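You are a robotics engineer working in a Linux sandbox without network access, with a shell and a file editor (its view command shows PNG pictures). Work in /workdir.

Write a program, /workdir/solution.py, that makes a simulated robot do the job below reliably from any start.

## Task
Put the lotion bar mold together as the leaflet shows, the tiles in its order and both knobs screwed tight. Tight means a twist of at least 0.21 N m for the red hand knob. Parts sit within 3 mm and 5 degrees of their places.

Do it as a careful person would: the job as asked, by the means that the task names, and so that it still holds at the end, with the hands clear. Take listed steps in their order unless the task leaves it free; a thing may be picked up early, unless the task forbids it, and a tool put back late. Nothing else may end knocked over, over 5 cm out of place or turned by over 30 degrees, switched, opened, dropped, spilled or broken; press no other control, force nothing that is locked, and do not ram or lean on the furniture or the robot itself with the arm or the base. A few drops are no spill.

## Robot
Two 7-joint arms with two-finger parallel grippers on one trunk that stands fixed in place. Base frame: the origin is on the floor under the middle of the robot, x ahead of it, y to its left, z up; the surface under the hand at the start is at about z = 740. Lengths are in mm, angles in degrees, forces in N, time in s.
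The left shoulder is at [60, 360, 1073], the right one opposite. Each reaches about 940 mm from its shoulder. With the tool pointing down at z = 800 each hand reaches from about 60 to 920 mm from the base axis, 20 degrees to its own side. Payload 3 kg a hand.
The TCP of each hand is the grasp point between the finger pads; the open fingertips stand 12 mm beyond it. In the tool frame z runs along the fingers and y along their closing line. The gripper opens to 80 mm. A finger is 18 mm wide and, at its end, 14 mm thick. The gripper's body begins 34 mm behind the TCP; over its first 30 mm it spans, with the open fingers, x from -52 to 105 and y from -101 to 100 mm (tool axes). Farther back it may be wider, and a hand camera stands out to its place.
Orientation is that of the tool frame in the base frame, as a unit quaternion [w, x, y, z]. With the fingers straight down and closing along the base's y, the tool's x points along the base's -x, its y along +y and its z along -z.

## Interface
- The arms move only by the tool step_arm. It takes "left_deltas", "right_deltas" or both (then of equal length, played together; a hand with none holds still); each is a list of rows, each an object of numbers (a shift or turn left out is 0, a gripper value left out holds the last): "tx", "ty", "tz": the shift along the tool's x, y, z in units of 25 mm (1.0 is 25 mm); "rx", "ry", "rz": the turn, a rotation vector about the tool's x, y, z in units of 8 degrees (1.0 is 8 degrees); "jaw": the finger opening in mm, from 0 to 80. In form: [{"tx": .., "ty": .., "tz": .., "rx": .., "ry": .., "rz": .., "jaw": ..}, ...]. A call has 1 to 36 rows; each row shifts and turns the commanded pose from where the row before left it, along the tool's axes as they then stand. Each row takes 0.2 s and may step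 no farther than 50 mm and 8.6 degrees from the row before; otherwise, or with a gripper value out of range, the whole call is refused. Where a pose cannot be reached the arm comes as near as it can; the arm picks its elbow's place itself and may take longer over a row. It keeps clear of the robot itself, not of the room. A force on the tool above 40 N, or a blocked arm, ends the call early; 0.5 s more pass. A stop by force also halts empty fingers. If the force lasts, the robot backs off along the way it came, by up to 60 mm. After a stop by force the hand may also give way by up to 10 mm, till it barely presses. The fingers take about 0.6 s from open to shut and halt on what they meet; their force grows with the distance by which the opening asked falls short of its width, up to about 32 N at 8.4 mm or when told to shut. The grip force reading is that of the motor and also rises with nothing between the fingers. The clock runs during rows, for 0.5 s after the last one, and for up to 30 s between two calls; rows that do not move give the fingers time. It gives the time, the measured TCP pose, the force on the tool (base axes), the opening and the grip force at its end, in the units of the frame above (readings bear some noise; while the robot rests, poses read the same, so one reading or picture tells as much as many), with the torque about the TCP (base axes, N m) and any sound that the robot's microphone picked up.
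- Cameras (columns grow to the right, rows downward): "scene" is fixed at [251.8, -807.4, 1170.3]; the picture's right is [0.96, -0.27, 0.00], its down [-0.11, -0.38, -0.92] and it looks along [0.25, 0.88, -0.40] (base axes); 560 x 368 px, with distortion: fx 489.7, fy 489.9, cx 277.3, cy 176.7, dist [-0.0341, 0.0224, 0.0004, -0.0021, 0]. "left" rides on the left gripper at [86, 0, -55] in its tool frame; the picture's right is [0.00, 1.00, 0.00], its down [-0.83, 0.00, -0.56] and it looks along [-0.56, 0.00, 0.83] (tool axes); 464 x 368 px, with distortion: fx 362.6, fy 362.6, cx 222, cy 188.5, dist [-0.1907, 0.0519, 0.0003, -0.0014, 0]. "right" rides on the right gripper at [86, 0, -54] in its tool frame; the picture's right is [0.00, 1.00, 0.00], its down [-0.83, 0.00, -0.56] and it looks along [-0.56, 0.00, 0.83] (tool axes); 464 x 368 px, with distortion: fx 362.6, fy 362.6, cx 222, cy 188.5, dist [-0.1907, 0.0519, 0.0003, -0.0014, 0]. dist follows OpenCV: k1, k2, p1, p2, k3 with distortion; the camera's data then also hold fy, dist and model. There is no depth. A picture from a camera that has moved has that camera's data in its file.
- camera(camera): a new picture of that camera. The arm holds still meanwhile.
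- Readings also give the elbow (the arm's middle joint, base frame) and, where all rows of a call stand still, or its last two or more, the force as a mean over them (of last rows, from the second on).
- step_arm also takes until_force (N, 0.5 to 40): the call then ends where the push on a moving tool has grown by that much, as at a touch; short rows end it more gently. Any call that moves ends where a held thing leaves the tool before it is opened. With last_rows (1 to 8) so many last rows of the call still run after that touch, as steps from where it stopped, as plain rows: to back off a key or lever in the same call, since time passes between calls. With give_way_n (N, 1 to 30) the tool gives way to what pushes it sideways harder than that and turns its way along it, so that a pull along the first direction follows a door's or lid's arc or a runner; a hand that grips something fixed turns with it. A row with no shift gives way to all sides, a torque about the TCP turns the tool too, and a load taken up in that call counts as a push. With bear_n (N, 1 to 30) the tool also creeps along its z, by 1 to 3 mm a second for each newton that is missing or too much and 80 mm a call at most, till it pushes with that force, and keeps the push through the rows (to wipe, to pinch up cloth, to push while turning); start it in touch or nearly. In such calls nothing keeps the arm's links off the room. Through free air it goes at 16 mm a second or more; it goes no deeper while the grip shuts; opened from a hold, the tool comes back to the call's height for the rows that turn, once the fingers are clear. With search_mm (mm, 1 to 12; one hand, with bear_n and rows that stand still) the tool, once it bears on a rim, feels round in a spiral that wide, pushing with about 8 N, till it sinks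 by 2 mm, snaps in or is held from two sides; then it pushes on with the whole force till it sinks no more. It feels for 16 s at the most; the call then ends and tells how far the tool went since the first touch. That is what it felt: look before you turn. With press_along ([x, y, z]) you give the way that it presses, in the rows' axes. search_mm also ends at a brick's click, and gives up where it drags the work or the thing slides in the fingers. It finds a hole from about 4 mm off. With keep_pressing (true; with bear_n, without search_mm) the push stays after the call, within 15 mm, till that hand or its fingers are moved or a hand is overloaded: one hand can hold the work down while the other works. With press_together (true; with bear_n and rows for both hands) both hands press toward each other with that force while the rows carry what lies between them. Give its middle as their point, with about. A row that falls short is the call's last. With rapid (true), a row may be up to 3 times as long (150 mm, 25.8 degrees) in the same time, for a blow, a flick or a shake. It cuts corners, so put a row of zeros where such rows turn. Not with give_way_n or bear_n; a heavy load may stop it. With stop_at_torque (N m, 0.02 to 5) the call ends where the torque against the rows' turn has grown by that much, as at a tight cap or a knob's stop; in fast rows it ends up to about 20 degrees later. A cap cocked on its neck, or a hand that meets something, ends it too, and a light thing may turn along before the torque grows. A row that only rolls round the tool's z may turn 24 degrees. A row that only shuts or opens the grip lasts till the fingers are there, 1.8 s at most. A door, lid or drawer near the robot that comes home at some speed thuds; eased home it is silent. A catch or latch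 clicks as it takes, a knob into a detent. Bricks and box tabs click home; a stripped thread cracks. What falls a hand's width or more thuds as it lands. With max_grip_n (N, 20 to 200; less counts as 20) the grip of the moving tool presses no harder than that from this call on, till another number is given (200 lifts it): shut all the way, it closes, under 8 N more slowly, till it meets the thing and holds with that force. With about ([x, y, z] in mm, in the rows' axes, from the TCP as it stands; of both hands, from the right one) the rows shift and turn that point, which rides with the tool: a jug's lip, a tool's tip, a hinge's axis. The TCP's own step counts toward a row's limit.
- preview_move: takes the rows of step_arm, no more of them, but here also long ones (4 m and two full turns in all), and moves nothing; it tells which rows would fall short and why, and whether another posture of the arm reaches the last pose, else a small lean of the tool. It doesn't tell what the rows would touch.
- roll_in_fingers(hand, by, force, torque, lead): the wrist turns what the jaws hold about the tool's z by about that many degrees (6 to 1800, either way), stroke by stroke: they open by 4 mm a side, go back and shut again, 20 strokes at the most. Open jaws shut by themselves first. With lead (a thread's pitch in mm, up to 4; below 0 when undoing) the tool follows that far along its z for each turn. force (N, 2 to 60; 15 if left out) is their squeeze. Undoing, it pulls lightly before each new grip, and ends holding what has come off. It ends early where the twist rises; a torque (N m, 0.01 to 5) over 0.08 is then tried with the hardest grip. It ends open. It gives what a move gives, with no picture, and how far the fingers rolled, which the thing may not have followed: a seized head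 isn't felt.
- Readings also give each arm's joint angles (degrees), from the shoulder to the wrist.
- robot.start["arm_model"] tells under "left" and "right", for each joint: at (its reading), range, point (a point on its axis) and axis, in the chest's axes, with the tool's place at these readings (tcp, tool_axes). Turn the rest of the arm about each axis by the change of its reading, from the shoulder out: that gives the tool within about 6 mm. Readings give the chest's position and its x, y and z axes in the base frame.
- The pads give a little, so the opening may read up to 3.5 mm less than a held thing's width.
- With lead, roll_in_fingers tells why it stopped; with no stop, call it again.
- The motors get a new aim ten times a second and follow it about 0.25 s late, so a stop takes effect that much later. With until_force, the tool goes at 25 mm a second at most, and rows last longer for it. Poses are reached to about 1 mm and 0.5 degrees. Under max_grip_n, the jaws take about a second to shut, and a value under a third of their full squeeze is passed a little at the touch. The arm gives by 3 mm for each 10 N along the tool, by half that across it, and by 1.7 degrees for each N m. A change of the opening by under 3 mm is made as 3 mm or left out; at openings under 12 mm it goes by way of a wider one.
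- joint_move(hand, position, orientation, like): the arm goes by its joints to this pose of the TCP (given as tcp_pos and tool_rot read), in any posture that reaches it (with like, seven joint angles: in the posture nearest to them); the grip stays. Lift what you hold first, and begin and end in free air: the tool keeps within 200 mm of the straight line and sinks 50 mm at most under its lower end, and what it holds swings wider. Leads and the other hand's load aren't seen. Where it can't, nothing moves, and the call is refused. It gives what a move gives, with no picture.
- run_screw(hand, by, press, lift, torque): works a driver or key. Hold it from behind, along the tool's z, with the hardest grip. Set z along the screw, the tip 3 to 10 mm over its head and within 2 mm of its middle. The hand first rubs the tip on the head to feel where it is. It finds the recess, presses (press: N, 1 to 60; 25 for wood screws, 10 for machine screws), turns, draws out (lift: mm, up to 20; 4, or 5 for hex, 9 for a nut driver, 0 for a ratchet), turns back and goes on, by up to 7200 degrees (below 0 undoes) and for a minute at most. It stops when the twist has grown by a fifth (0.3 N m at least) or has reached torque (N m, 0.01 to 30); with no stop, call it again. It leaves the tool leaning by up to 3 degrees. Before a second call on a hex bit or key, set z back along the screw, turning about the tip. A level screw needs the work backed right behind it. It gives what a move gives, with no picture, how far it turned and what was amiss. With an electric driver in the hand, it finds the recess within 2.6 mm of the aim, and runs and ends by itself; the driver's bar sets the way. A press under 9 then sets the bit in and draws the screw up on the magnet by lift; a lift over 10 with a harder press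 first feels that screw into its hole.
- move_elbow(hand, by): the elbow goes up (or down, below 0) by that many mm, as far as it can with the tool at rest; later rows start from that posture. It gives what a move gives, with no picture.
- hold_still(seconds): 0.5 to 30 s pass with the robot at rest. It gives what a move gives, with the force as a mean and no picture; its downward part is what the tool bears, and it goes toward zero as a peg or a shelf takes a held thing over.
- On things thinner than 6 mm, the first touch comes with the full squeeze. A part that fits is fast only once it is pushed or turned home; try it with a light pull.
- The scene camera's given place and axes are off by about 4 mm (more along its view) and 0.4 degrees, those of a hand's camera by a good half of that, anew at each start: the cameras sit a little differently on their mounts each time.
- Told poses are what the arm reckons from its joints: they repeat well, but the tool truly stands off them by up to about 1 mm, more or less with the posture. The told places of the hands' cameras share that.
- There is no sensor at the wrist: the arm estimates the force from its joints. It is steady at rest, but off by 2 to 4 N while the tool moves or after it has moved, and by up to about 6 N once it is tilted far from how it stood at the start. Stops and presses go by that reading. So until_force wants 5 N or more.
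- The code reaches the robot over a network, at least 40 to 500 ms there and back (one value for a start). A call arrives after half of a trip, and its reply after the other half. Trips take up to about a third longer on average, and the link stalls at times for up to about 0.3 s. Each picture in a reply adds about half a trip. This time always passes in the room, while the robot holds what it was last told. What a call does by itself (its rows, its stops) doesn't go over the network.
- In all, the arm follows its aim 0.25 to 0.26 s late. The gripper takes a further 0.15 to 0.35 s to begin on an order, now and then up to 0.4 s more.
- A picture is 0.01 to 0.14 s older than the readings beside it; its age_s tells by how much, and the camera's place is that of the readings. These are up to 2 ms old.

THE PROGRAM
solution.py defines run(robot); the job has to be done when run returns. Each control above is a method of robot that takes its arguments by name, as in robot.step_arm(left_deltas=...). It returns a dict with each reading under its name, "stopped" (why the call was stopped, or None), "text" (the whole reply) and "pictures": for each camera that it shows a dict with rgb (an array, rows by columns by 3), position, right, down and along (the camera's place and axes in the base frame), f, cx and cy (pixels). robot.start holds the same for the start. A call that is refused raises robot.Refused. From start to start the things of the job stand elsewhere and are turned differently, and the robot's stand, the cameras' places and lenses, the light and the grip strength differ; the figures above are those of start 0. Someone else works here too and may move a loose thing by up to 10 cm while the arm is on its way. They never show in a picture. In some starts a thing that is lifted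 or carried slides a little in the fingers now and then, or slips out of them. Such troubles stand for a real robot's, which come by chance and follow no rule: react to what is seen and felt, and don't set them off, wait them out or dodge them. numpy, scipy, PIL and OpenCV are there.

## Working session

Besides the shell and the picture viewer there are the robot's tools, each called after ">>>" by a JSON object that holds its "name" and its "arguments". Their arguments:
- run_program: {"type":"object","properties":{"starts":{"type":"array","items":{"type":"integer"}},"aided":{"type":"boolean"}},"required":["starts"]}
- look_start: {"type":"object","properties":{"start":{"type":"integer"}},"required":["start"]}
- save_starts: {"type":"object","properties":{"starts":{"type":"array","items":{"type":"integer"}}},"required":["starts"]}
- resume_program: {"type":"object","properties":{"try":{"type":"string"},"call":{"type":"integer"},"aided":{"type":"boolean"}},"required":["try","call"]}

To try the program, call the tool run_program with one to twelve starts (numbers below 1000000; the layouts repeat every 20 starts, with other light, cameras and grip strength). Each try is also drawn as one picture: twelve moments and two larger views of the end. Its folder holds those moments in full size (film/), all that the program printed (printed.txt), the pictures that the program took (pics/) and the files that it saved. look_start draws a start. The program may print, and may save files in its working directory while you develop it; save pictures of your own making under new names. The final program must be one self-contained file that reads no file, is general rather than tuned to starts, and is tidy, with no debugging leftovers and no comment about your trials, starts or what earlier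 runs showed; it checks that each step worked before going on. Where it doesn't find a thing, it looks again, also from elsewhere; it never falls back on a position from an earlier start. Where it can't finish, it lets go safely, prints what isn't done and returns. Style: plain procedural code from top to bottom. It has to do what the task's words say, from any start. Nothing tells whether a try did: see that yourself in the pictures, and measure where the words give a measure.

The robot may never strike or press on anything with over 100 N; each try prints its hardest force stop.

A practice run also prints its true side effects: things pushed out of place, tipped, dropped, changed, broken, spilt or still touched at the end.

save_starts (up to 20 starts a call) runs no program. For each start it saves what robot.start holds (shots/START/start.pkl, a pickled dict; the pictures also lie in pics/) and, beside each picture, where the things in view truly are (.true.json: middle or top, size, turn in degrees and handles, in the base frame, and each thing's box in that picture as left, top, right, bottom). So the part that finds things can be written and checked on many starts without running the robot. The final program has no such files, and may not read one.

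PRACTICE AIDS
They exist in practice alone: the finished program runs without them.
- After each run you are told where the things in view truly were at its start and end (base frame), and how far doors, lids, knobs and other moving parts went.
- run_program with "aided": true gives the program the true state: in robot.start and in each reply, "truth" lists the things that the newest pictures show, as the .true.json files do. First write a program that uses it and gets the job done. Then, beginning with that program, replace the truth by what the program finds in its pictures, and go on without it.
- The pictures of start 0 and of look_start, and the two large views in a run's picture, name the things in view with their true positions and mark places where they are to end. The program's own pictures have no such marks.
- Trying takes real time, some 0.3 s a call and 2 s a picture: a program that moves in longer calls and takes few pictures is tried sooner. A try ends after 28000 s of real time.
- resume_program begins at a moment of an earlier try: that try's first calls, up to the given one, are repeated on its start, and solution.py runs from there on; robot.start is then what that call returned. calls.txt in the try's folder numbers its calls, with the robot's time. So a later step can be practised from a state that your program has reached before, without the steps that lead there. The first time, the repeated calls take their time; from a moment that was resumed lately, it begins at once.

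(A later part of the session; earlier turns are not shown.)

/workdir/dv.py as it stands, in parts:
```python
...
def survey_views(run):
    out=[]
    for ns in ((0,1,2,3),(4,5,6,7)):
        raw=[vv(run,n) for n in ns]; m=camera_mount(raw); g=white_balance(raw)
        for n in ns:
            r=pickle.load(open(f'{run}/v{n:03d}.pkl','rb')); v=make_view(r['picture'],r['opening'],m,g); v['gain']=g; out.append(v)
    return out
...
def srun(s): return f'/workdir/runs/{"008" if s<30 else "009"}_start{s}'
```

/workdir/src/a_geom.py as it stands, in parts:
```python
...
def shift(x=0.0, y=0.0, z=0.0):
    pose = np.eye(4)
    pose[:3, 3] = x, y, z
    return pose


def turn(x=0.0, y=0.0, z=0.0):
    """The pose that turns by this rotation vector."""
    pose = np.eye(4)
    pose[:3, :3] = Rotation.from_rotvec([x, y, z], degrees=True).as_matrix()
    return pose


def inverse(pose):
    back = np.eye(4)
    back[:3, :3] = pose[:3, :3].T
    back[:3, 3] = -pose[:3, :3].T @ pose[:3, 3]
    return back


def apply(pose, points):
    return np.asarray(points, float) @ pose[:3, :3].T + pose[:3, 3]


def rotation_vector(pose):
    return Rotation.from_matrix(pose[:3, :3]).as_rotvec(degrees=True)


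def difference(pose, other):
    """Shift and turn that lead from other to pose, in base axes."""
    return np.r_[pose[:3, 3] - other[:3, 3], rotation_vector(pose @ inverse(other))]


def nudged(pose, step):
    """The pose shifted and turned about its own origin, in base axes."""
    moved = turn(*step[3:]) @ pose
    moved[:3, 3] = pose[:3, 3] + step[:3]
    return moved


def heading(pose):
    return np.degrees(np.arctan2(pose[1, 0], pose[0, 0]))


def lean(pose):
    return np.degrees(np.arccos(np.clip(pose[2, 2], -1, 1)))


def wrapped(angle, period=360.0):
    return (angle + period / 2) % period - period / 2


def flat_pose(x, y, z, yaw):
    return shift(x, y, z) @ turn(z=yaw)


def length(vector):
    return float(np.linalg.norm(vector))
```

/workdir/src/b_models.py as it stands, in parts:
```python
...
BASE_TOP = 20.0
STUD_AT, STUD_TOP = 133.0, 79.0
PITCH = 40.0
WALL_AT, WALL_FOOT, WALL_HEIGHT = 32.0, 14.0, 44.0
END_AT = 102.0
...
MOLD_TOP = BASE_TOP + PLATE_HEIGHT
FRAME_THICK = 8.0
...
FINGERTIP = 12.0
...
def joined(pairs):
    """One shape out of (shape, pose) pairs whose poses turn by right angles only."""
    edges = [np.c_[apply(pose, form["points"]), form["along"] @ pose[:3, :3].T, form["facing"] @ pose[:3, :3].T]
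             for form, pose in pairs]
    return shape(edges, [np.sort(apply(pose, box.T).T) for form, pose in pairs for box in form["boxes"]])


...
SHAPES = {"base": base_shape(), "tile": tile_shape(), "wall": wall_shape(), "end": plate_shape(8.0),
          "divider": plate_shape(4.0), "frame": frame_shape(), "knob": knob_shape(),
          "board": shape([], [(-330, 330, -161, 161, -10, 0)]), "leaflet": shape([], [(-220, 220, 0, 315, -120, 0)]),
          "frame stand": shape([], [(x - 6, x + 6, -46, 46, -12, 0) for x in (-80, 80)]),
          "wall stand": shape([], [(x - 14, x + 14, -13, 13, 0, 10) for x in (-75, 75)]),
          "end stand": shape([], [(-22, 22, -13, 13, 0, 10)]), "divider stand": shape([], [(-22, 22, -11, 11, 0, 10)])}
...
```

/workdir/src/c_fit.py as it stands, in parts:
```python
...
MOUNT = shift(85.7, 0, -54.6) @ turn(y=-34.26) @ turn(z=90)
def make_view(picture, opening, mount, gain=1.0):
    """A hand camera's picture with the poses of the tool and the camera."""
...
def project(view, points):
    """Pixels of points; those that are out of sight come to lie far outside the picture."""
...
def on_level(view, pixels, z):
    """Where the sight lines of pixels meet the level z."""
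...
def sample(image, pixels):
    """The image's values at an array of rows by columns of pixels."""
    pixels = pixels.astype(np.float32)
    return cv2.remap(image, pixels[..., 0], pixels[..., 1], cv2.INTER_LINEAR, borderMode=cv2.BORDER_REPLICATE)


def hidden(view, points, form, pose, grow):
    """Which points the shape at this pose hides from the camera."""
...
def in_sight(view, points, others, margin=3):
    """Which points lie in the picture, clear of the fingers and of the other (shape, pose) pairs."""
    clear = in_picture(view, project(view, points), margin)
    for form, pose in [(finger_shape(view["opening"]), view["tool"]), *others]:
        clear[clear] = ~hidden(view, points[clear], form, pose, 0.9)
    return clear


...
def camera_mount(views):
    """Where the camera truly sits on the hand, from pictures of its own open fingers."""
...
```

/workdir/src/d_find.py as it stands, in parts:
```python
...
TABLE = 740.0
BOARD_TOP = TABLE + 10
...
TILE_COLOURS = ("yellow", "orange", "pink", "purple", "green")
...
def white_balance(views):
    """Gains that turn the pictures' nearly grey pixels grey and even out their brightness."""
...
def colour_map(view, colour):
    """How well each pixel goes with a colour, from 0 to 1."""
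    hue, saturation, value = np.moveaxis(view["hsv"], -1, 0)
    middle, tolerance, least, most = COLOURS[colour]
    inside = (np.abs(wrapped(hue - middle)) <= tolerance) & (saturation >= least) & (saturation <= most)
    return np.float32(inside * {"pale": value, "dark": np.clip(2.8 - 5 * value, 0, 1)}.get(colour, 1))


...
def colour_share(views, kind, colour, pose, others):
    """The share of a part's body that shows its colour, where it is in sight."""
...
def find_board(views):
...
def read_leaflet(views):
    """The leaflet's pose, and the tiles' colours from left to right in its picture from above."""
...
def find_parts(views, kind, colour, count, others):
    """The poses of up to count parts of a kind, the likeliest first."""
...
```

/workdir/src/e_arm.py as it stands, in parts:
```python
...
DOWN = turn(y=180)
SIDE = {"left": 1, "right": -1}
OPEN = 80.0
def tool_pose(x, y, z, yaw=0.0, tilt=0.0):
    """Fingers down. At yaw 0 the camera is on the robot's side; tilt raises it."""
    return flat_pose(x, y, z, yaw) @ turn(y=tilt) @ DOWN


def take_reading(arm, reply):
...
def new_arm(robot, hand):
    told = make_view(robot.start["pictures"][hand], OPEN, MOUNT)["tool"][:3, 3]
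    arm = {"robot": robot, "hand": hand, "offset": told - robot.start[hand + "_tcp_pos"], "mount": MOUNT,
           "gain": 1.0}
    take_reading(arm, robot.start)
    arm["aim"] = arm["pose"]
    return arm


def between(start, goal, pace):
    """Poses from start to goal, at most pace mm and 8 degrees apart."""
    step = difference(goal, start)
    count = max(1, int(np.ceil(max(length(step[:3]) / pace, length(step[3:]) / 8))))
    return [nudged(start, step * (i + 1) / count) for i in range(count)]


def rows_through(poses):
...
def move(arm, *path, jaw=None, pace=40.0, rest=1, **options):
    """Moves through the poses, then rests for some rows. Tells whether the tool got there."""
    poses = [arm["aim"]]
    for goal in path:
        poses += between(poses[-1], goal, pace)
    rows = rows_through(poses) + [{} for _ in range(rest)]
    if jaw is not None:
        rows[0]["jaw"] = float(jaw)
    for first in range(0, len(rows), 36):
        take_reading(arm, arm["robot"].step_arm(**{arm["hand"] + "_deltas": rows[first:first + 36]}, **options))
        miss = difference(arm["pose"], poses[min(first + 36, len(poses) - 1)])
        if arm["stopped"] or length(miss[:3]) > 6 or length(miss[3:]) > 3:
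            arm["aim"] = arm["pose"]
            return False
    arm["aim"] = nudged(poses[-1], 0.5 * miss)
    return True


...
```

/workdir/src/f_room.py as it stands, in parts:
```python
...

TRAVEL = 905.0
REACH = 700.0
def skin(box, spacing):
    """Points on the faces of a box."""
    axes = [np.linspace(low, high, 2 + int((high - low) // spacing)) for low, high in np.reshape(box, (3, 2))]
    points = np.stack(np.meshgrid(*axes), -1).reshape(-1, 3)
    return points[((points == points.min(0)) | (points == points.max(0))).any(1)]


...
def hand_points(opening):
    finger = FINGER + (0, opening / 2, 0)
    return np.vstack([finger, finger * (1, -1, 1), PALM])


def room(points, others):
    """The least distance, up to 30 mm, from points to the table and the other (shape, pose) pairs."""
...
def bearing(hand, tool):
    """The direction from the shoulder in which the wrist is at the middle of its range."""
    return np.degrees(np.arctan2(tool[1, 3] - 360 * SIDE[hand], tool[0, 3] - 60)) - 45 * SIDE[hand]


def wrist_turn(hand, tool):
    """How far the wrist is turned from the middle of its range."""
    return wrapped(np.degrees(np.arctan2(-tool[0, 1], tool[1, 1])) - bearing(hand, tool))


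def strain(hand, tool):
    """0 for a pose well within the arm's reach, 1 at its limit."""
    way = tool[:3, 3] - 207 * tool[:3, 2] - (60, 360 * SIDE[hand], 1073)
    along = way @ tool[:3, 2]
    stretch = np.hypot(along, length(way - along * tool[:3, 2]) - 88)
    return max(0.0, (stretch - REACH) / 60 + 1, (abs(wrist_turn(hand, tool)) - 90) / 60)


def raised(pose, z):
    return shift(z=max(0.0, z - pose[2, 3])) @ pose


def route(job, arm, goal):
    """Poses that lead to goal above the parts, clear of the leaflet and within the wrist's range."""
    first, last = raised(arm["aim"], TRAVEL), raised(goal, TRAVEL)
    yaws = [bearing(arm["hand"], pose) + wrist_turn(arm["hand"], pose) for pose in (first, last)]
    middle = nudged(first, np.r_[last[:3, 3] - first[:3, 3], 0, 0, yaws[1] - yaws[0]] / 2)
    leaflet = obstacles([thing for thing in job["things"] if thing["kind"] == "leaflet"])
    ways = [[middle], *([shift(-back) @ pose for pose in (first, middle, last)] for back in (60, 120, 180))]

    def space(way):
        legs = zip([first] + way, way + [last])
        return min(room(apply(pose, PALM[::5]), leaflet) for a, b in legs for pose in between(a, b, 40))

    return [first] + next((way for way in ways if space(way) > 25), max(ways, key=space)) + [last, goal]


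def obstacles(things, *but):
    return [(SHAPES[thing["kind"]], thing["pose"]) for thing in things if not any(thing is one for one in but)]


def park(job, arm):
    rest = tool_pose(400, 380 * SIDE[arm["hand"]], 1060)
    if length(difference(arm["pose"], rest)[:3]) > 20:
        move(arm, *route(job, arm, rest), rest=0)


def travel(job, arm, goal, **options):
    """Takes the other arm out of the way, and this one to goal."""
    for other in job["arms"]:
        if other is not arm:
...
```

View /workdir/tmp/a.png

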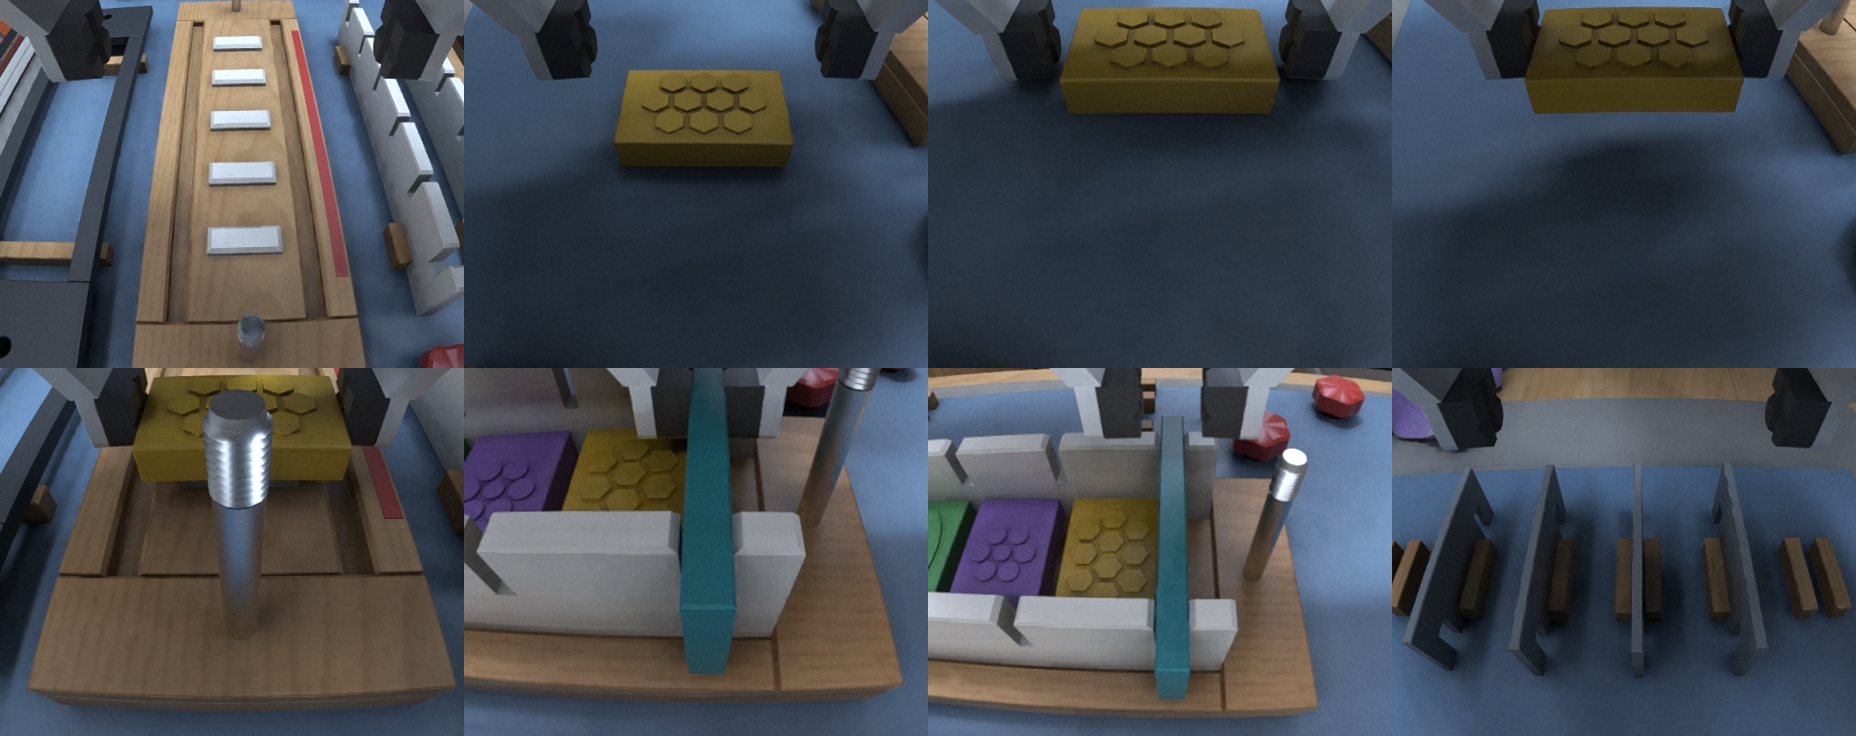

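```bash
cd /workdir; python - <<'E'
p='src/f_room.py'; s=open(p).read()
i=s.index('def strain(')
s=s[:i]+'''def strain(hand, tool):
    """0 for a pose well within the arm's reach, 1 at its limit."""
    way = tool[:3, 3] - 207 * tool[:3, 2] - (60, 360 * SIDE[hand], 1073)
    along = way @ tool[:3, 2]
    stretch = np.hypot(along, length(way - along * tool[:3, 2]) - 88)
    across = np.degrees(np.arctan2(-SIDE[hand] * way[1], way[0]))
    return max(0.0, (stretch - REACH) / 60 + 1, (abs(wrist_turn(hand, tool)) - 90) / 60, (across - 40) / 17)


def effort(hand, tool):
    """A cost for holding the tool at a pose: infinite out of reach."""
    strained = strain(hand, tool)
    return np.inf if strained > 1 else 3 * strained ** 2 + abs(wrist_turn(hand, tool)) / 90


def obstacles(things, *but):
    return [(SHAPES[thing["kind"]], thing["pose"]) for thing in things if not any(thing is one for one in but)]


def raised(pose, z):
    return shift(z=max(0.0, z - pose[2, 3])) @ pose


def route(job, arm, goal):
    """The lowest way to goal that keeps hand and load clear and the wrist within its range."""
    points = hand_points(OPEN)[::4]
    if arm["load"]:
        points = np.vstack([points, apply(arm["held"], SHAPES[arm["load"]["kind"]]["points"][::4])])
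    others = obstacles(job["things"], arm["load"])
    lowest = FLOOR - min((points @ pose[2, :3]).min() for pose in (arm["aim"], goal))
    best = (-np.inf,)
    for back, rise in itertools.product((0, 60, 120, 180), (0, 25, 50, 100)):
        first, last = raised(arm["aim"], lowest + rise), raised(goal, lowest + rise)
        yaws = [bearing(arm["hand"], pose) + wrist_turn(arm["hand"], pose) for pose in (first, last)]
        middle = nudged(first, np.r_[last[:3, 3] - first[:3, 3], 0, 0, yaws[1] - yaws[0]] / 2)
        way = [first, *([shift(-back) @ pose for pose in (first, middle, last)] if back else [middle]), last]
        space = min(room(apply(pose, points), others) for a, b in zip(way, way[1:]) for pose in between(a, b, 20))
        best = max(best, (space, way), key=lambda pair: pair[0])
        if space > 16:
            break
    return best[1] + [goal]


def park(job, arm):
    rest = tool_pose(400, 380 * SIDE[arm["hand"]], 1060)
    if length(difference(arm["pose"], rest)[:3]) > 20:
        move(arm, *route(job, arm, rest), rest=0)


def travel(job, arm, goal, **options):
    """Takes the other arm out of the way, and this one to goal."""
    for other in job["arms"]:
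        if other is not arm:
            park(job, other)
    return move(arm, *route(job, arm, goal), **options)


'''
s=s.replace('TRAVEL = 905.0','FLOOR = TABLE + 72')
open(p,'w').write(s)
p='src/e_arm.py'; s=open(p).read()
s=s.replace('''           "gain": 1.0}''','''           "gain": 1.0, "load": None, "held": None}''')
s=s.replace('''    for goal in path:
        poses += between(poses[-1], goal, pace)
    rows = rows_through(poses) + [{} for _ in range(rest)]
''','''    for goal in path:
        if not np.allclose(goal, poses[-1]):
            poses += between(poses[-1], goal, pace)
    rows = rows_through(poses) + [{} for _ in range(max(rest, len(poses) == 1))]
''')
open(p,'w').write(s)
E
cat > src/g_grip.py <<'E'
# ---------------------------------------------------------------- choosing a grip
# A grip is the tool's pose in the part's frame.

# the middle of a pair of faces with y across them, their distance, and half their sides
PINCHES = {"tile": [(shift(z=6) @ turn(z=90), 54, (17, 6)), (shift(z=6), 34, (27, 6))],
           "wall": [(shift(z=22), 8, (118, 22))], "end": [(shift(z=19), 8, (46, 19))],
           "divider": [(shift(z=19), 4, (46, 19))], "frame": [(shift(0, y, 4), 12, (100, 4)) for y in (-33, 33)],
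           "knob": [(shift(z=12) @ turn(z=a), 32 if a % 60 else 28.5, (8, 5)) for a in range(0, 180, 30)]}
# the frame is taken off its middle so that the camera sees the end of its window
OFFSETS = {"tile": (0, -4, 4, -8, 8, -14, 14), "wall": (0,), "end": (0, -16, 16), "divider": (0, -8, 8), "frame": (36,),
           "knob": (0, -4, 4)}
PAD = np.array([(x, 0, z) for x in np.linspace(-8, 8, 5) for z in np.arange(-7.75, FINGERTIP, 0.5)])
TIP = np.array([(x, 0, FINGERTIP) for x in (-9, 9)])
PICK_GAP, RELEASE_GAP = 11.0, 6.0


def bottom(kind, pose):
    return apply(pose, SHAPES[kind]["points"])[:, 2].min()


def grips(part):
    """Grips that the part offers as it lies, each with its cost, the cheapest first."""
    kind, found = part["kind"], []
    ground = bottom(kind, part["pose"])
    for (pinch, width, half), flip, angle in itertools.product(PINCHES[kind], (0, 180), np.arange(0, 360, 7.5)):
        square = turn(z=flip) @ turn(y=angle) @ DOWN
        tool = part["pose"] @ pinch @ square
        tilt = 180 - lean(tool)
        if abs(tool[2, 1]) > 0.5 or tilt > 58:
            continue
        for offset, back in itertools.product(OFFSETS[kind], np.arange(-3.5, half[1] + 16, 1.5)):
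            local = square @ shift(offset, 0, -back)
            grip = pinch @ local
            touching = (np.abs(apply(local, PAD)[:, ::2]) < half).all(1)
            cover = touching.mean() * 360 / (4 * min(half[0], 9) * min(half[1], 10))
            if cover > 0.3 and apply(part["pose"] @ grip, TIP)[:, 2].min() > ground + 1:
                cost = 9 * (1 - cover) + abs(offset) / 8 + tilt / 10 + 3 * (width == 32) - back / 20
                found.append({"cost": cost, "grip": grip, "width": width,
                              "square": angle == 0 and offset == 0 and width != 32})
    return sorted(found, key=lambda one: one["cost"])


def crowding(tool, opening, others):
    """A cost for the hand's nearness to other things: infinite where it would touch."""
    space = room(apply(tool, hand_points(min(opening, OPEN))), others)
    return np.inf if space < 0.8 else max(0.0, 4 - space) ** 2 / 2


def seat_plan(job, part, seat, limit):
    """The cheapest way, under limit, to take the part to its seat in one grip."""
    others, best = obstacles(job["things"], part), {"cost": limit}
    seats = [seat @ turn(z=a) for a in range(0, 360, 60 if part["kind"] == "knob" else 180)]
    for one in grips(part):
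        if one["cost"] >= best["cost"]:
            break
        if lean(one["grip"]) < 140 or (part["kind"] == "knob" and not one["square"]):
            continue
        start, near = part["pose"] @ one["grip"], None
        for arm, turned in itertools.product(job["arms"], seats):
            end = job["base"]["pose"] @ turned @ one["grip"]
            cost = one["cost"] + effort(arm["hand"], start) + effort(arm["hand"], end) + part["trouble"][arm["hand"]]
            if cost < best["cost"] and near is None:
                near = crowding(start, one["width"] + PICK_GAP, others)
            if cost < best["cost"] and cost + near < best["cost"]:
                cost += near + crowding(end, one["width"] + RELEASE_GAP, others)
                if cost < best["cost"]:
                    best = dict(one, cost=cost, arm=arm, part=part, seat=turned)
    return best if "arm" in best else None


def laid_down(kind, grip, tilt, level):
    """The tool's pose over the origin, at yaw 0, when the part that it holds touches the level."""
    tool = tool_pose(0, 0, 0, 0, tilt)
    return shift(z=level - bottom(kind, tool @ inverse(grip))) @ tool


def regrip_plan(job, part):
    """The cheapest way to set the part down on a free spot, upright or at least a quarter turn nearer to it."""
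    kind, others, best = part["kind"], obstacles(job["things"], part), {"cost": np.inf}
    wanted = 90 if lean(part["pose"]) > 135 else 0
    for one in grips(part):
        if one["cost"] >= best["cost"]:
            break
        start, points = part["pose"] @ one["grip"], hand_points(one["width"])
        cost, arm = min(((effort(arm["hand"], start) + part["trouble"][arm["hand"]], arm) for arm in job["arms"]),
                        key=lambda pair: pair[0])
        ends = []
        for tilt in np.arange(-40, 61, 2.5):
            tool = laid_down(kind, one["grip"], tilt, 0)
            if (points @ tool[2, :3]).min() + tool[2, 3] > 2:
                ends.append(((lean(tool @ inverse(one["grip"])) - wanted) ** 2 / (10 if wanted else 20), tilt))
        short, tilt = min(ends, default=(np.inf, 0))
        cost += one["cost"] + short
        if cost < best["cost"]:
            cost += crowding(start, one["width"] + PICK_GAP, others)
        if cost < best["cost"]:
            best = dict(one, cost=cost, arm=arm, part=part, seat=None, tilt=tilt)
    return best if "arm" in best else None


def free_spot(job, arm, tilt):
    """The tool's pose at which the load stands on the board, with room around both."""
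    part, grip = arm["load"], inverse(arm["held"])
    others = obstacles([thing for thing in job["things"] if thing is not job["board"]], part)
    tool = laid_down(part["kind"], grip, tilt, BOARD_TOP)
    x, y = (tool @ arm["held"])[:2, 3]
    halo, spots = skin((-40, 40, -40, 40, BOARD_TOP + 3, BOARD_TOP + 3), 8) + (0, 0, 100), []
    for u, v in itertools.product(range(-280, 281, 20), range(-110, 111, 20)):
        place = shift(*apply(job["board"]["pose"], (u, v, 0))[:2])
        space = room(apply(place, halo), [(form, shift(z=100) @ pose) for form, pose in others])
        for yaw in range(0, 360, 30):
            goal = place @ turn(z=yaw) @ shift(-x, -y) @ tool
            distance = length(place[:2, 3] - part["pose"][:2, 3])
            spots.append(((30 - space) / 3 + effort(arm["hand"], goal) + distance / 150, goal))
    points = hand_points(OPEN)
    spots.sort(key=lambda spot: spot[0])
    return next((goal for cost, goal in spots if cost < np.inf and room(apply(goal, points), others) > 10), None)


E
cat > src/h_measure.py <<'E'
# ---------------------------------------------------------------- surveying and measuring

STOCK = (("base", "wood", 1), ("frame", "dark", 1), ("wall", "pale", 2), ("end", "teal", 2), ("divider", "pale", 4),
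         ("knob", "red", 2), *(("tile", colour, 1) for colour in TILE_COLOURS))
LOOKOUTS = {"left": ((530, 420, 1110, 28), (530, 160, 1110, 28), (560, 130, 1060, 5), (560, 380, 1060, 5)),
            "right": ((530, -240, 1110, 28), (530, 20, 1110, 28), (560, 50, 1060, 5), (560, -200, 1060, 5))}
SYMMETRIC = {"tile": [turn(x=a) @ turn(z=b) for a, b in ((0, 0), (18, 0), (-18, 0), (18, 90), (-18, 90), (90, 0), (90, 90))],
             "knob": [turn(x=a) @ turn(z=b) for a in (0, 52, 90, 180) for b in (0, 30)]}
MIDDLE = {"tile": (0, 0, 6), "knob": (0, 0, 11)}


def new_thing(kind, pose, colour=None):
    return {"kind": kind, "pose": pose, "colour": colour, "seat": None, "inspected": kind not in MIDDLE,
            "trouble": {"left": 0.0, "right": 0.5}}


def seated(job):
    return [thing for thing in job["things"] if thing["seat"] is not None]


def loose(job, kind, colour):
    return [thing for thing in job["things"] if (thing["kind"], thing["colour"]) == (kind, colour) and thing["seat"] is None]


def mold_shape(job):
    return joined([(SHAPES[thing["kind"]], thing["seat"]) for thing in seated(job)])


def move_mold(job, pose):
    for thing in seated(job):
        thing["pose"] = pose @ thing["seat"]


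def overview(job):
    """Pictures of the whole table from both hands; each round takes them from other places."""
    views, angle = [], 2.4 * job["rounds"]
    aside = shift(50 * np.sin(angle), 50 * np.cos(angle) - 50, 0)
    for arm in job["arms"]:
        own = []
        for x, y, z, tilt in LOOKOUTS[arm["hand"]]:
            travel(job, arm, aside @ tool_pose(x, y, z, 25 * np.sin(angle), tilt), jaw=OPEN)
            own.append(look(arm))
        if arm["mount"] is MOUNT:
            arm["mount"], arm["gain"] = camera_mount(own), white_balance(own)
        views += [make_view(view["picture"], view["opening"], arm["mount"], arm["gain"]) for view in own]
    job["rounds"] += 1
    return views


def stripe_in_front(views, pose):
    """The base's pose, turned so that its red stripe lies at its -y."""
    def redness(turned):
        points = apply(turned, [(x, -46, BASE_TOP) for x in range(-90, 91, 5)])
        return sum((sample(colour_map(view, "red"), project(view, points)[None])[0] * in_sight(view, points, ())).sum()
                   for view in views)
    return max((pose, pose @ turn(z=180)), key=redness)


def find_scene(job, views):
    """Finds the leaflet, the board and the base. Tells whether all three were found."""
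    leaflet, job["order"] = read_leaflet(views)
    board = find_board(views)
    bases = find_parts(views, "base", "wood", 1, [] if leaflet is None else [(SHAPES["leaflet"], leaflet)])
    if leaflet is None or board is None or not bases:
        return False
    job["board"], job["base"] = new_thing("board", board), new_thing("base", stripe_in_front(views, bases[0]))
    job["base"]["seat"] = np.eye(4)
    job["things"] = [new_thing("leaflet", leaflet), job["board"], job["base"]]
    return True


def find_loose(job, views):
    """Forgets the loose parts and finds them anew."""
    job["things"] = [thing for thing in job["things"] if thing["colour"] is None or thing["seat"] is not None]
    for kind, colour, count in STOCK[1:]:
        count -= sum((thing["kind"], thing["colour"]) == (kind, colour) for thing in seated(job))
        others = obstacles([thing for thing in job["things"] if thing["kind"] in ("leaflet", "base", "wall")
                            or thing["seat"] is not None])
        for pose in find_parts(views, kind, colour, count, others) if count else ():
            job["things"].append(new_thing(kind, pose, colour))
            if kind + " stand" in SHAPES and job["rounds"] == 1:
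                job["things"].append(new_thing(kind + " stand", pose))


def viewpoints(job, arm, target, distance):
    """Two tool poses from which the camera sees the target from different sides."""
    others, points, poses = obstacles(job["things"]), hand_points(OPEN)[::3], []
    for yaw, tilt in itertools.product(range(0, 360, 15), (0, 15)):
        tool = tool_pose(0, 0, 0, yaw, tilt)
        camera = tool @ MOUNT
        tool[:3, 3] = target - distance * camera[:3, 2] - camera[:3, 3]
        eye = {"camera": tool @ MOUNT}
        blocked = any(hidden(eye, target[None] + (0, 0, 12), form, pose, 0)[0] and length(pose[:3, 3] - target) > 25
                      for form, pose in others)
        if room(apply(tool, points), others) > 20:
            poses.append((effort(arm["hand"], tool) + tilt / 15 + 3 * blocked, yaw, tool))
    pairs = [(a[0] + b[0], a[2], b[2]) for a, b in itertools.combinations(poses, 2) if abs(wrapped(a[1] - b[1])) >= 75]
    return min(pairs, key=lambda pair: pair[0], default=(np.inf,))


def look_around(job, target, distance):
    """Pictures of the target from two sides, by the arm that gets there best."""
    (cost, *poses), arm = min(((viewpoints(job, arm, target, distance), arm) for arm in job["arms"]),
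                              key=lambda pair: pair[0][0])
    views = []
    for pose in poses if cost < np.inf else ():
        travel(job, arm, pose, jaw=OPEN)
        views.append(look(arm))
    return views


def measure_mold(job):
    """Measures the base and what sits on it from close by. Tells whether it was there."""
    base = job["base"]
    views = look_around(job, apply(base["pose"], (0, 0, BASE_TOP)), 260)
    if not views:
        return False
    pose, share = fit(views, mold_shape(job), base["pose"], obstacles(job["things"], *seated(job)),
                      search=(8, 8, 4, 0, 0, 3), freedom=(5, 5, 5, 0.3, 0.3, 3))
    if share > 0.5:
        move_mold(job, pose)
    return share > 0.5


def blob(view, colour, point, reach):
    """The patch of a colour that lies nearest to a point, or None if there is none within reach."""
    mask = cv2.morphologyEx(np.uint8(colour_map(view, colour) > 0), cv2.MORPH_CLOSE, np.ones((3, 3)))
    _, labels, stats, centres = cv2.connectedComponentsWithStats(cv2.morphologyEx(mask, cv2.MORPH_OPEN, np.ones((3, 3))))
    scale = view["focal"][0] / length(point - view["camera"][:3, 3])
    distances = np.linalg.norm(centres - project(view, point[None]), axis=1) / scale
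    distances[(stats[:, cv2.CC_STAT_AREA] < 150 * scale ** 2) | (np.arange(len(stats)) == 0)] = np.inf
    return labels == distances.argmin() if distances.min() < reach else None


def overlap(views, masks, kind, pose):
    """How well the part's outline at this pose covers the patches: the shared area over the joint area."""
    shares = []
    for view, mask in zip(views, masks):
        corners = cv2.convexHull(np.int32(16 * project(view, apply(pose, SHAPES[kind]["points"]))))
        drawn = cv2.fillConvexPoly(np.zeros(mask.shape, np.uint8), corners, 1, shift=4) > 0
        shares.append(np.count_nonzero(drawn & mask) / np.count_nonzero(drawn | mask))
    return np.mean(shares)


def lying_pose(views, kind, colour, near, others):
    """The pose of a tile or knob near a point, whichever way up it lies, or None."""
    masks = [blob(view, colour, near, 45) for view in views]
    if not views or any(mask is None for mask in masks):
        return None
    matrix, pull = 0.001 * np.eye(3), 0.001 * near
    for view, mask in zip(views, masks):
        eye = view["camera"][:3, 3]
        ray = on_level(view, np.argwhere(mask).mean(0)[::-1], TABLE)[0] - eye
        across = np.eye(3) - np.outer(ray, ray) / (ray @ ray)
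        matrix, pull = matrix + across, pull + across @ eye
    middle = np.linalg.solve(matrix, pull)
    results = []
    for rest in SYMMETRIC[kind]:
        guesses = [shift(*middle) @ turn(z=yaw) @ rest @ inverse(shift(*MIDDLE[kind])) for yaw in range(0, 360, 10)]
        guess = max(guesses, key=lambda pose: overlap(views, masks, kind, pose))
        pose, share = fit(views, SHAPES[kind], guess, others, search=(2, 2, 2, 0, 0, 6), freedom=(4, 4, 4, 10, 10, 10))
        results.append((share + 2 * overlap(views, masks, kind, pose), pose))
    score, pose = max(results, key=lambda result: result[0])
    return pose if score > 1.9 else None


def inspect(job, part):
    """Looks closely at how a tile or knob lies. Tells whether it was there."""
    near = apply(part["pose"], MIDDLE[part["kind"]])
    pose = lying_pose(look_around(job, near, 200), part["kind"], part["colour"], near, obstacles(job["things"], part))
    if pose is not None:
        part["pose"], part["inspected"] = pose, True
    return pose is not None


def remeasure(job, view, part, reach):
    """Corrects a resting part's pose from one picture. Tells whether it was there."""
    others, sway = obstacles(job["things"], part), 3 if part["kind"] in MIDDLE else 0.7
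    pose, share = fit([view], SHAPES[part["kind"]], part["pose"], others, search=(reach, reach, reach, 0, 0, reach / 2),
                      freedom=(reach, reach, reach, sway, sway, reach))
    there = share > 0.5 and colour_share([view], part["kind"], part["colour"], pose, others) > 0.6
    if there:
        part["pose"] = pose
    return there


def measure_load(job, arm, view):
    """Corrects the held part's pose in the hand, where it may have slid. Tells whether it is still there."""
    part, results = arm["load"], []
    others, guess = obstacles(job["things"], part), view["tool"] @ arm["held"]
    across = np.abs(arm["held"][1, :3])
    freedom = np.r_[5 - 4 * across, 1 + 7 * across]
    for search in (None, np.r_[4 - 4 * across, 3 * across], np.r_[10 - 10 * across, 10 * across]):
        pose, share = fit([view], SHAPES[part["kind"]], guess, others, search=search, freedom=freedom)
        results.append((share * colour_share([view], part["kind"], part["colour"], pose, others), pose))
    score, pose = max(results, key=lambda result: result[0])
    if score > 0.3:
        part["pose"], arm["held"] = pose, inverse(view["tool"]) @ pose
    return score > 0.3


def mold_in_view(job, view):
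    """The base's pose as this picture shows it, or None."""
    pose, share = max((fit([view], mold_shape(job), job["base"]["pose"], obstacles(job["things"], *seated(job)),
                           search=search, freedom=(2, 2, 1, 0.2, 0.2, 0.5)) for search in (None, (4, 4, 2, 0, 0, 1))),
                      key=lambda result: result[1])
    return pose if share > 0.4 else None


E
cat > src/i_job.py <<'E'
# ---------------------------------------------------------------- the job

ENTRY = {"tile": 5, "wall": 6, "end": 38, "divider": 38, "frame": 21, "knob": 13}
THREAD, TWIST = 1.25, 0.33


def let_go(arm, width):
    """Opens the fingers a little and draws them up off the part."""
    move(arm, jaw=min(width + RELEASE_GAP, OPEN), rest=4)
    arm["load"] = None
    move(arm, shift(z=35) @ arm["aim"], pace=12)


def holding(arm, width):
    return width - 4 < arm["opening"] < width + 5


def pick(job, plan):
    """Grips and lifts the part. Tells how it went: "held", "again" or "lost"."""
    arm, part, grip, width = plan["arm"], plan["part"], plan["grip"], plan["width"]
    planned = part["pose"]
    if not travel(job, arm, shift(z=70) @ planned @ grip, jaw=OPEN):
        part["trouble"][arm["hand"]] += 10
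        return "again"
    if not remeasure(job, look(arm), part, 5):
        return "lost"
    if length(difference(part["pose"], planned)) > 8:
        return "again"
    closing = (part["pose"] @ grip)[:3, 1]
    above = shift(*(22 * ((0, 0, 1) - closing[2] * closing)))
    move(arm, above @ part["pose"] @ grip, jaw=min(width + PICK_GAP, OPEN), rest=3)
    if not remeasure(job, look(arm), part, 2):
        return "lost"
    move(arm, part["pose"] @ grip, pace=5, until_force=10)
    if length(difference(arm["pose"], part["pose"] @ grip)[:3]) > 3:
        part["trouble"][arm["hand"]] += 2
        move(arm, above @ arm["aim"], pace=10)
        return "lost"
    arm["load"], arm["held"] = part, inverse(arm["pose"]) @ part["pose"]
    move(arm, jaw=0, rest=4)
    if not holding(arm, width):
        let_go(arm, max(width, arm["opening"]))
        return "lost"
    move(arm, shift(z=25) @ arm["aim"], pace=8)
    return "held"


def set_down(job, arm, tilt, width):
    """Sets the load down on a free spot of the board."""
    part = arm["load"]
    goal = free_spot(job, arm, tilt)
    travel(job, arm, shift(z=20) @ goal)
    if holding(arm, width) and measure_load(job, arm, look(arm)):
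        goal = shift(z=BOARD_TOP - 1 - bottom(part["kind"], goal @ arm["held"])) @ goal
        move(arm, goal, pace=4, until_force=7)
    part["pose"], part["inspected"] = arm["pose"] @ arm["held"], False
    let_go(arm, width + 6)


def line_up(job, arm, seat, width):
    """Brings the load over its seat. Gives the tool's pose with the load seated, or None."""
    mold, entry = job["base"]["pose"], ENTRY[arm["load"]["kind"]]
    travel(job, arm, shift(z=entry + 12) @ mold @ seat @ inverse(arm["held"]))
    for _ in range(3):
        view = look(arm)
        if not (holding(arm, width) and measure_load(job, arm, view)):
            return None
        mold = mold_in_view(job, view)
        if mold is None:
            return None
        goal = mold @ seat @ inverse(arm["held"])
        error = difference(goal, view["tool"])
        if length(error[:2]) < 2.5 and length(error[3:]) < 2:
            break
        move(arm, shift(z=entry + 9) @ goal, pace=6)
    return goal


def push_home(arm, goal, entry):
    """Lowers the load into its seat. Gives how far short it stays."""
    move(arm, shift(z=entry + 3) @ goal, pace=5)
    move(arm, shift(z=-2) @ goal, pace=3, until_force=8, rest=0)
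    for _ in range(2):
        short = arm["pose"][2, 3] - goal[2, 3]
        if short > 1:
            move(arm, shift(z=-2 - short) @ arm["aim"], pace=2, until_force=10, rest=0)
    return arm["pose"][2, 3] - goal[2, 3]


def screw(arm, goal):
    for _ in range(6):
        height = arm["pose"][2, 3]
        reply = arm["robot"].roll_in_fingers(hand=arm["hand"], by=1800, lead=THREAD, torque=TWIST)
        take_reading(arm, reply)
        arm["aim"] = arm["pose"]
        look(arm)
        if height - arm["pose"][2, 3] < 1:
            break


def sits(job, arm, part, seat):
    """Looks whether the part is in its seat, and notes where it is."""
    view = look(arm)
    part["pose"] = job["base"]["pose"] @ seat
    mold = mold_in_view(job, view)
    if mold is None:
        return False
    pose, share = max((fit([view], SHAPES[part["kind"]], mold @ seat, obstacles(job["things"], part), search=search,
                           freedom=(2, 2, 3, 2, 2, 2)) for search in (None, (4, 4, 8, 0, 0, 0))), key=lambda result: result[1])
    part["pose"] = pose
    error = difference(pose, mold @ seat)
    return share > 0.45 and length(error[:3]) < 2.2 and length(error[3:]) < 3.5


def insert(job, plan):
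    """Puts the load into its seat. Tells whether it sits there."""
    arm, part, seat, width = plan["arm"], plan["part"], plan["seat"], plan["width"]
    entry = ENTRY[part["kind"]]
    for _ in range(3):
        goal = line_up(job, arm, seat, width)
        if goal is None:
            raise RuntimeError("lost")
        short = push_home(arm, goal, entry)
        if part["kind"] == "knob":
            look(arm)
            screw(arm, goal)
            break
        if short < max(2.0, entry - 15):
            break
        move(arm, shift(z=entry + 12) @ goal, pace=6)
    let_go(arm, width)
    if sits(job, arm, part, seat):
        part["seat"], part["pose"] = seat, job["base"]["pose"] @ seat
    else:
        raise RuntimeError("not seated")
    return part["seat"] is not None


def choose(job, parts, seat):
    """The best plan for any of the parts: straight to the seat, else by way of a free spot."""
    best = None
    for part in parts:
        best = seat_plan(job, part, seat, best["cost"] if best else 20) or best
    if best is None:
        best = next(filter(None, (regrip_plan(job, part) for part in parts if part["kind"] in MIDDLE)), None)
    return best


def mount(job, kind, colour, seat):
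    """Gets a part of this kind into the seat. Tells whether it did."""
    for _ in range(10):
        parts = loose(job, kind, colour)
        if not parts or not all(part["inspected"] or inspect(job, part) for part in parts):
            find_loose(job, overview(job))
            continue
        plan = choose(job, parts, seat)
        outcome = pick(job, plan) if plan else "lost"
        if outcome == "lost":
            find_loose(job, overview(job))
        elif outcome == "held" and plan["seat"] is None:
            set_down(job, plan["arm"], plan["tilt"], plan["width"])
        elif outcome == "held" and insert(job, plan):
            return True
    return False


def steps(order):
    """The leaflet's steps: a name, the part's kind and colour, and its seat on the base."""
    return ([(f"{colour} tile", "tile", colour, flat_pose(PITCH * (i - 2), 0, BASE_TOP, 90)) for i, colour in enumerate(order)]
            + [("wall", "wall", "pale", shift(0, v, WALL_FOOT)) for v in (WALL_AT, -WALL_AT)]
            + [("end", "end", "teal", flat_pose(u, 0, BASE_TOP, 90)) for u in (END_AT, -END_AT)]
            + [("divider", "divider", "pale", flat_pose(PITCH * u, 0, BASE_TOP, 90)) for u in (1.5, 0.5, -0.5, -1.5)]
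            + [("clamp frame", "frame", "dark", shift(z=MOLD_TOP))]
            + [("knob", "knob", "red", shift(u, 0, MOLD_TOP + FRAME_THICK)) for u in (STUD_AT, -STUD_AT)])


def prepare(robot):
    job = {"arms": [new_arm(robot, hand) for hand in SIDE], "things": [], "rounds": 0}
    views = overview(job)
    find_scene(job, views)
    find_loose(job, views)
    measure_mold(job)
    return job


def run(robot):
    job = prepare(robot)
    try:
        for name, kind, colour, seat in steps(job["order"])[len(seated(job)) - 1:]:
            if not mount(job, kind, colour, seat):
                print("Not done:", name)
                break
    except RuntimeError as error:
        print("Not done:", name, error)
        arm = min(job["arms"], key=lambda arm: arm["pose"][2, 3])
        move(arm, raised(arm["aim"], 950)); look(arm); arm["load"] = None
        travel(job, arm, tool_pose(560, 100, 1080, 0, 20)); look(arm)
    for arm in job["arms"]:
        park(job, arm)
E
cat > dev_log.py <<'E'
# ---- development hooks
import pickle as _pk, time as _time, base64 as _b64, zlib as _zl
np.set_printoptions(suppress=True, linewidth=220, precision=2)
_LOG = open("log.txt", "w")
_N = {"view": 0, "call": 0, "t": 0}
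def log(*a):
    print(f"[{_N['call']} {_N['t']:.0f}s]", *a, file=_LOG, flush=True)
class _Spy:
    def __init__(self, robot): self._r = robot; self.start = robot.start; self.Refused = robot.Refused
    def __getattr__(self, name):
        f = getattr(self._r, name)
        def g(**k):
            _N["call"] += 1
            r = f(**k)
            _N["t"] = r.get("time_s", _N["t"]); _N["last"] = r
            if name == "camera":
                _N["pic"] = r["pictures"]
                if "truth" in r: _N["truth"] = r["truth"]
            else:
                rest = " / ".join(l for l in r["text"].splitlines() if not l.startswith(("left_", "right_", "chest", "time_s", "stopped", "left joints", "right joints")))
                st = (r["stopped"] or "")
                if name != "step_arm" or rest or (st and "by as much as was asked" not in st):
                    log("  REPLY", name, {a: b for a, b in k.items() if "deltas" not in a}, st[:300], "|", rest)
            return r
        return g
def _short(x):
    if isinstance(x, np.ndarray) and x.shape == (4, 4): return f"<{x[:3,3].round(1)} h{heading(x):.1f} l{lean(x):.1f}>"
    if isinstance(x, dict) and "hand" in x and "aim" in x: return x["hand"]
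    if isinstance(x, dict) and "kind" in x: return f"{x['colour']} {x['kind']} {_short(x['pose'])}"
    if isinstance(x, dict) and "grip" in x: return f"PLAN {_short(x['part'])} {x['arm']['hand']} cost {x['cost']:.1f} grip {_short(x['grip'])} w{x['width']} tilt {x.get('tilt')} seat {_short(x['seat'])}"
    if isinstance(x, dict): return ""
    if isinstance(x, (list, tuple)): return "[" + " ".join(_short(y) for y in x[:6] if not isinstance(y, tuple)) + "]"
    if isinstance(x, float): return f"{x:.2f}"
    return str(x)
def _wrap(name, args=True):
    f = globals()[name]
    def g(*a, **k):
        t = _time.process_time(); r = f(*a, **k)
        log(name.upper(), *([_short(x) for x in a] if args else []), "->", _short(r), f"({_time.process_time() - t:.1f}s)")
        return r
    globals()[name] = g
for _n in ("choose", "pick", "insert", "sits", "push_home", "measure_mold", "inspect", "free_spot", "line_up", "screw"):
    if _n in globals(): _wrap(_n, _n not in ("choose", "pick", "insert"))
_move, _look, _new_arm = move, look, new_arm
def new_arm(robot, hand): return _new_arm(_Spy(robot), hand)
def move(arm, *path, **k):
    goal = path[-1] if path else arm["aim"]
    ok = _move(arm, *path, **k)
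    log(" move", arm["hand"][0], goal[:3, 3].round(1), "miss", difference(arm["pose"], goal), "F", arm["force"], "w", arm["opening"], "elb", np.round(_N["last"][arm["hand"] + "_elbow"]), "q7", _N["last"][arm["hand"] + "_joint angles"][6], k, "" if ok else "NOT")
    return ok
def look(arm):
    v = _look(arm)
    v["n"] = _N["view"]; _N["view"] += 1
    _pk.dump({"picture": _N["pic"][arm["hand"]], "opening": arm["opening"], "mount": arm["mount"], "hand": arm["hand"], "truth": _N.get("truth"), "gain": arm.get("gain")}, open(f"v{v['n']:03d}.pkl", "wb"))
    log(" look", v["n"])
    return v
_fit = fit
def _kind(form): return next((a for a, b in SHAPES.items() if b is form), "mold")
def fit(views, form, guess, others=(), **k):
    r = _fit(views, form, guess, others, **k)
    if all("n" in v for v in views):
        l = inverse(guess) @ r[0]
        log("   fit", _kind(form), [v["n"] for v in views], np.r_[l[:3, 3], rotation_vector(l)], round(r[1], 2))
        _pk.dump(([v["n"] for v in views], _kind(form), guess, r, [(_kind(f), p) for f, p in others], k), _FITLOG); _FITLOG.flush()
    return r
_FITLOG = open("fits.pkl", "wb")
_find_loose = find_loose
def find_loose(job, views):
    r = _find_loose(job, views)
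    log("FOUND", "; ".join(f"{t['colour']} {t['kind']} {t['pose'][:3,3].round().astype(int)}" for t in job["things"] if t["colour"] and t["seat"] is None))
    return r
_mount = mount
def mount(job, kind, colour, *a):
    state = dict(job, arms=[{k: v for k, v in arm.items() if k != "robot"} for arm in job["arms"]])
    _pk.dump((_N["call"], state), open(f"state{_N['call']:04d}.pkl", "wb"))
    log("MOUNT", kind, colour)
    return _mount(job, kind, colour, *a)
_prepare = prepare
def prepare(robot):
    if "_STATE" not in globals(): return _prepare(robot)
    _N["call"], job = _pk.loads(_zl.decompress(_b64.b64decode(_STATE)))
    for arm in job["arms"]: arm["robot"] = _Spy(robot)
    return job
E
cat > res.sh <<'E'
#!/bin/bash
# usage: res.sh runs/NNN_startS CALL [extra]: dev build that resumes from the saved state
python - "$1" "$2" > tmp/state.py <<'P'
import sys,zlib,base64
print("_STATE =", repr(base64.b64encode(zlib.compress(open(f"{sys.argv[1]}/state{int(sys.argv[2]):04d}.pkl","rb").read())).decode()))
P
./build.sh dev_log.py tmp/state.py ${@:3}
E
chmod +x res.sh; cat build.sh
cat > t_plan.py <<'E'
from dv import *
for s in map(int,sys.argv[1:]):
    views=survey_views(srun(s))
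    job={"arms":[{"hand":h,"load":None} for h in SIDE],"things":[],"rounds":1}
    find_scene(job,views); find_loose(job,views)
    out=[]
    for name,kind,colour,seat in steps(job["order"]):
        t=time.time(); parts=loose(job,kind,colour)
        p=choose(job,parts,seat) if parts else None
        if p is None: out.append(f"{name}: NONE"); continue
        g=p['grip']
        out.append(f"{name} {p['arm']['hand'][0]} c{p['cost']:.1f} {g[:3,3].round(1)} t{180-lean(g):.0f} w{p['width']} {'REGRIP' if p['seat'] is None else ''} {time.time()-t:.1f}s")
        p['part']['seat']=seat; p['part']['pose']=job['base']['pose']@seat
    print(s,' | '.join(out))
E
time python t_plan.py 22 21
```

```text
#!/bin/bash
# usage: build.sh [extra files]  -> solution.py
cd /workdir; cat src/[a-z]_*.py "$@" > solution.py
22 yellow tile l c10.4 [20.2 -0.  18.2] t22 w34  4.3s | purple tile l c2.8 [ 0.  0. 16.] t0 w54  0.4s | green tile l c15.3 [ 0.  13.8 17.4] t37 w54  6.4s | pink tile l c3.0 [ 0.  0. 16.] t0 w54  0.4s | orange tile l c4.0 [ 0.  8. 16.] t0 w54  0.8s | wall l c-0.3 [ 0. -0. 35.] t0 w8  0.1s | wall l c-0.3 [ 0. -0. 35.] t0 w8  0.0s | end r c5.1 [16.  0. 29.] t0 w8  6.0s | end r c6.1 [16.  0. 29.] t0 w8  2.4s | divider r c1.2 [-0.  0. 29.] t0 w4  0.4s | divider r c1.3 [-0.  0. 29.] t0 w4  0.3s | divider r c1.4 [-0.  0. 29.] t0 w4  0.2s | divider l c1.6 [ 1.3 -0.  28.9] t8 w4  0.1s | clamp frame l c8.8 [36.  33.  15.5] t0 w12  0.1s | knob l c1.9 [ 0. -0. 19.] t0 w28.5  0.6s | knob l c3.0 [ 0.6  1.  20.4] t8 w28.5 REGRIP 1.5s
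21 yellow tile l c3.4 [ 0.  0. 16.] t0 w54  0.4s | purple tile l c3.8 [ 0.  0. 16.] t0 w54  0.6s | green tile l c3.6 [ 0.  0. 16.] t0 w54  0.5s | pink tile l c3.3 [ 0.  0. 16.] t0 w54  0.4s | orange tile l c11.2 [-0. -8. 19.] t0 w54  4.1s | wall l c-0.1 [ 0. -0. 35.] t0 w8  0.1s | wall l c-0.1 [ 0. -0. 35.] t0 w8  0.0s | end l c4.6 [16. -0. 29.] t0 w8  3.9s | end r c10.1 [-9.7  0.  31.7] t38 w8  0.6s | divider l c0.4 [ 0. -0. 29.] t0 w4  0.3s | divider l c2.2 [-1.3  0.  28.9] t8 w4  0.6s | divider r c3.6 [-3.   0.  30.1] t15 w4  0.7s | divider r c5.4 [-5.  0. 31.] t22 w4  0.4s | clamp frame: NONE | knob l c1.2 [ 0. -0. 16.] t0 w28.5  0.6s | knob l c4.8 [-0.  0. 16.] t0 w28.5  0.4s
real	0m57.181s
user	0m57.154s
sys	0m0.907s
```

```bash
cd /workdir; for d in runs/010_* runs/011_*; do echo $d; grep -E "PUT|hover held|lifted" $d/log.txt | awk '/PUT/{p=$4" "$5} /lifted|hover/{print p, $0}' | python -c "
import sys,re
for l in sys.stdin:
    v=[float(x) for x in re.findall(r'\[([^\[\]s]*)\]',l)[-1].split()]
    if max(map(abs,v))>1.2: print('  ',l.strip()[:130])"; done
```

```text
runs/010_start0
   tile pink [90 143s]  hover held [ 2.65 -0.78  1.44 -0.09 -0.45  0.32] 0.57 w 53.1
   tile orange [108 168s]  hover held [-1.57  0.55  1.63 -0.02 -0.96 -0.18] 0.91 w 53.8
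runs/010_start2
runs/011_start0
   tile yellow [36 71s]  hover held [-0.37  0.09  0.05 -0.03 -2.82  0.1 ] 1.0 w 53.8 v 15
   tile purple [54 95s]  hover held [-0.05  0.05 -1.37  0.08 -5.6  -0.08] 0.99 w 53.8 v 22
   tile green [72 118s]  hover held [ 0.26  0.    0.31  0.07  1.41 -0.02] 0.99 w 53.8 v 29
   tile pink [88 139s]  lifted [-1.27  0.09 -1.05  0.14 -0.05 -0.31] 0.74
   tile pink [90 143s]  hover held [ 0.03 -0.02 -1.17 -0.01 -4.37  0.06] 1.0 w 53.8 v 36
   tile orange [106 165s]  lifted [-1.53 -0.   -0.06  0.08 -0.36 -0.15] 1.0
   tile orange [108 170s]  hover held [ 0.93  0.02 -0.12  0.08  1.63 -0.02] 1.0 w 53.8 v 43
runs/011_start2
runs/011_start4
   tile yellow [34 73s]  lifted [-1.21  0.06  0.1  -0.18  0.91  0.03] 0.93
   tile purple [54 103s]  hover held [-3.05 -1.03  2.46 -0.02 -2.81 -0.03] 0.89 w 53.7 v 22
runs/011_start5
   divider pale [242 382s]  hover held [-0.57 -0.1   1.25  0.02 -0.32  0.15] 0.89 w 3.5 v 95
```

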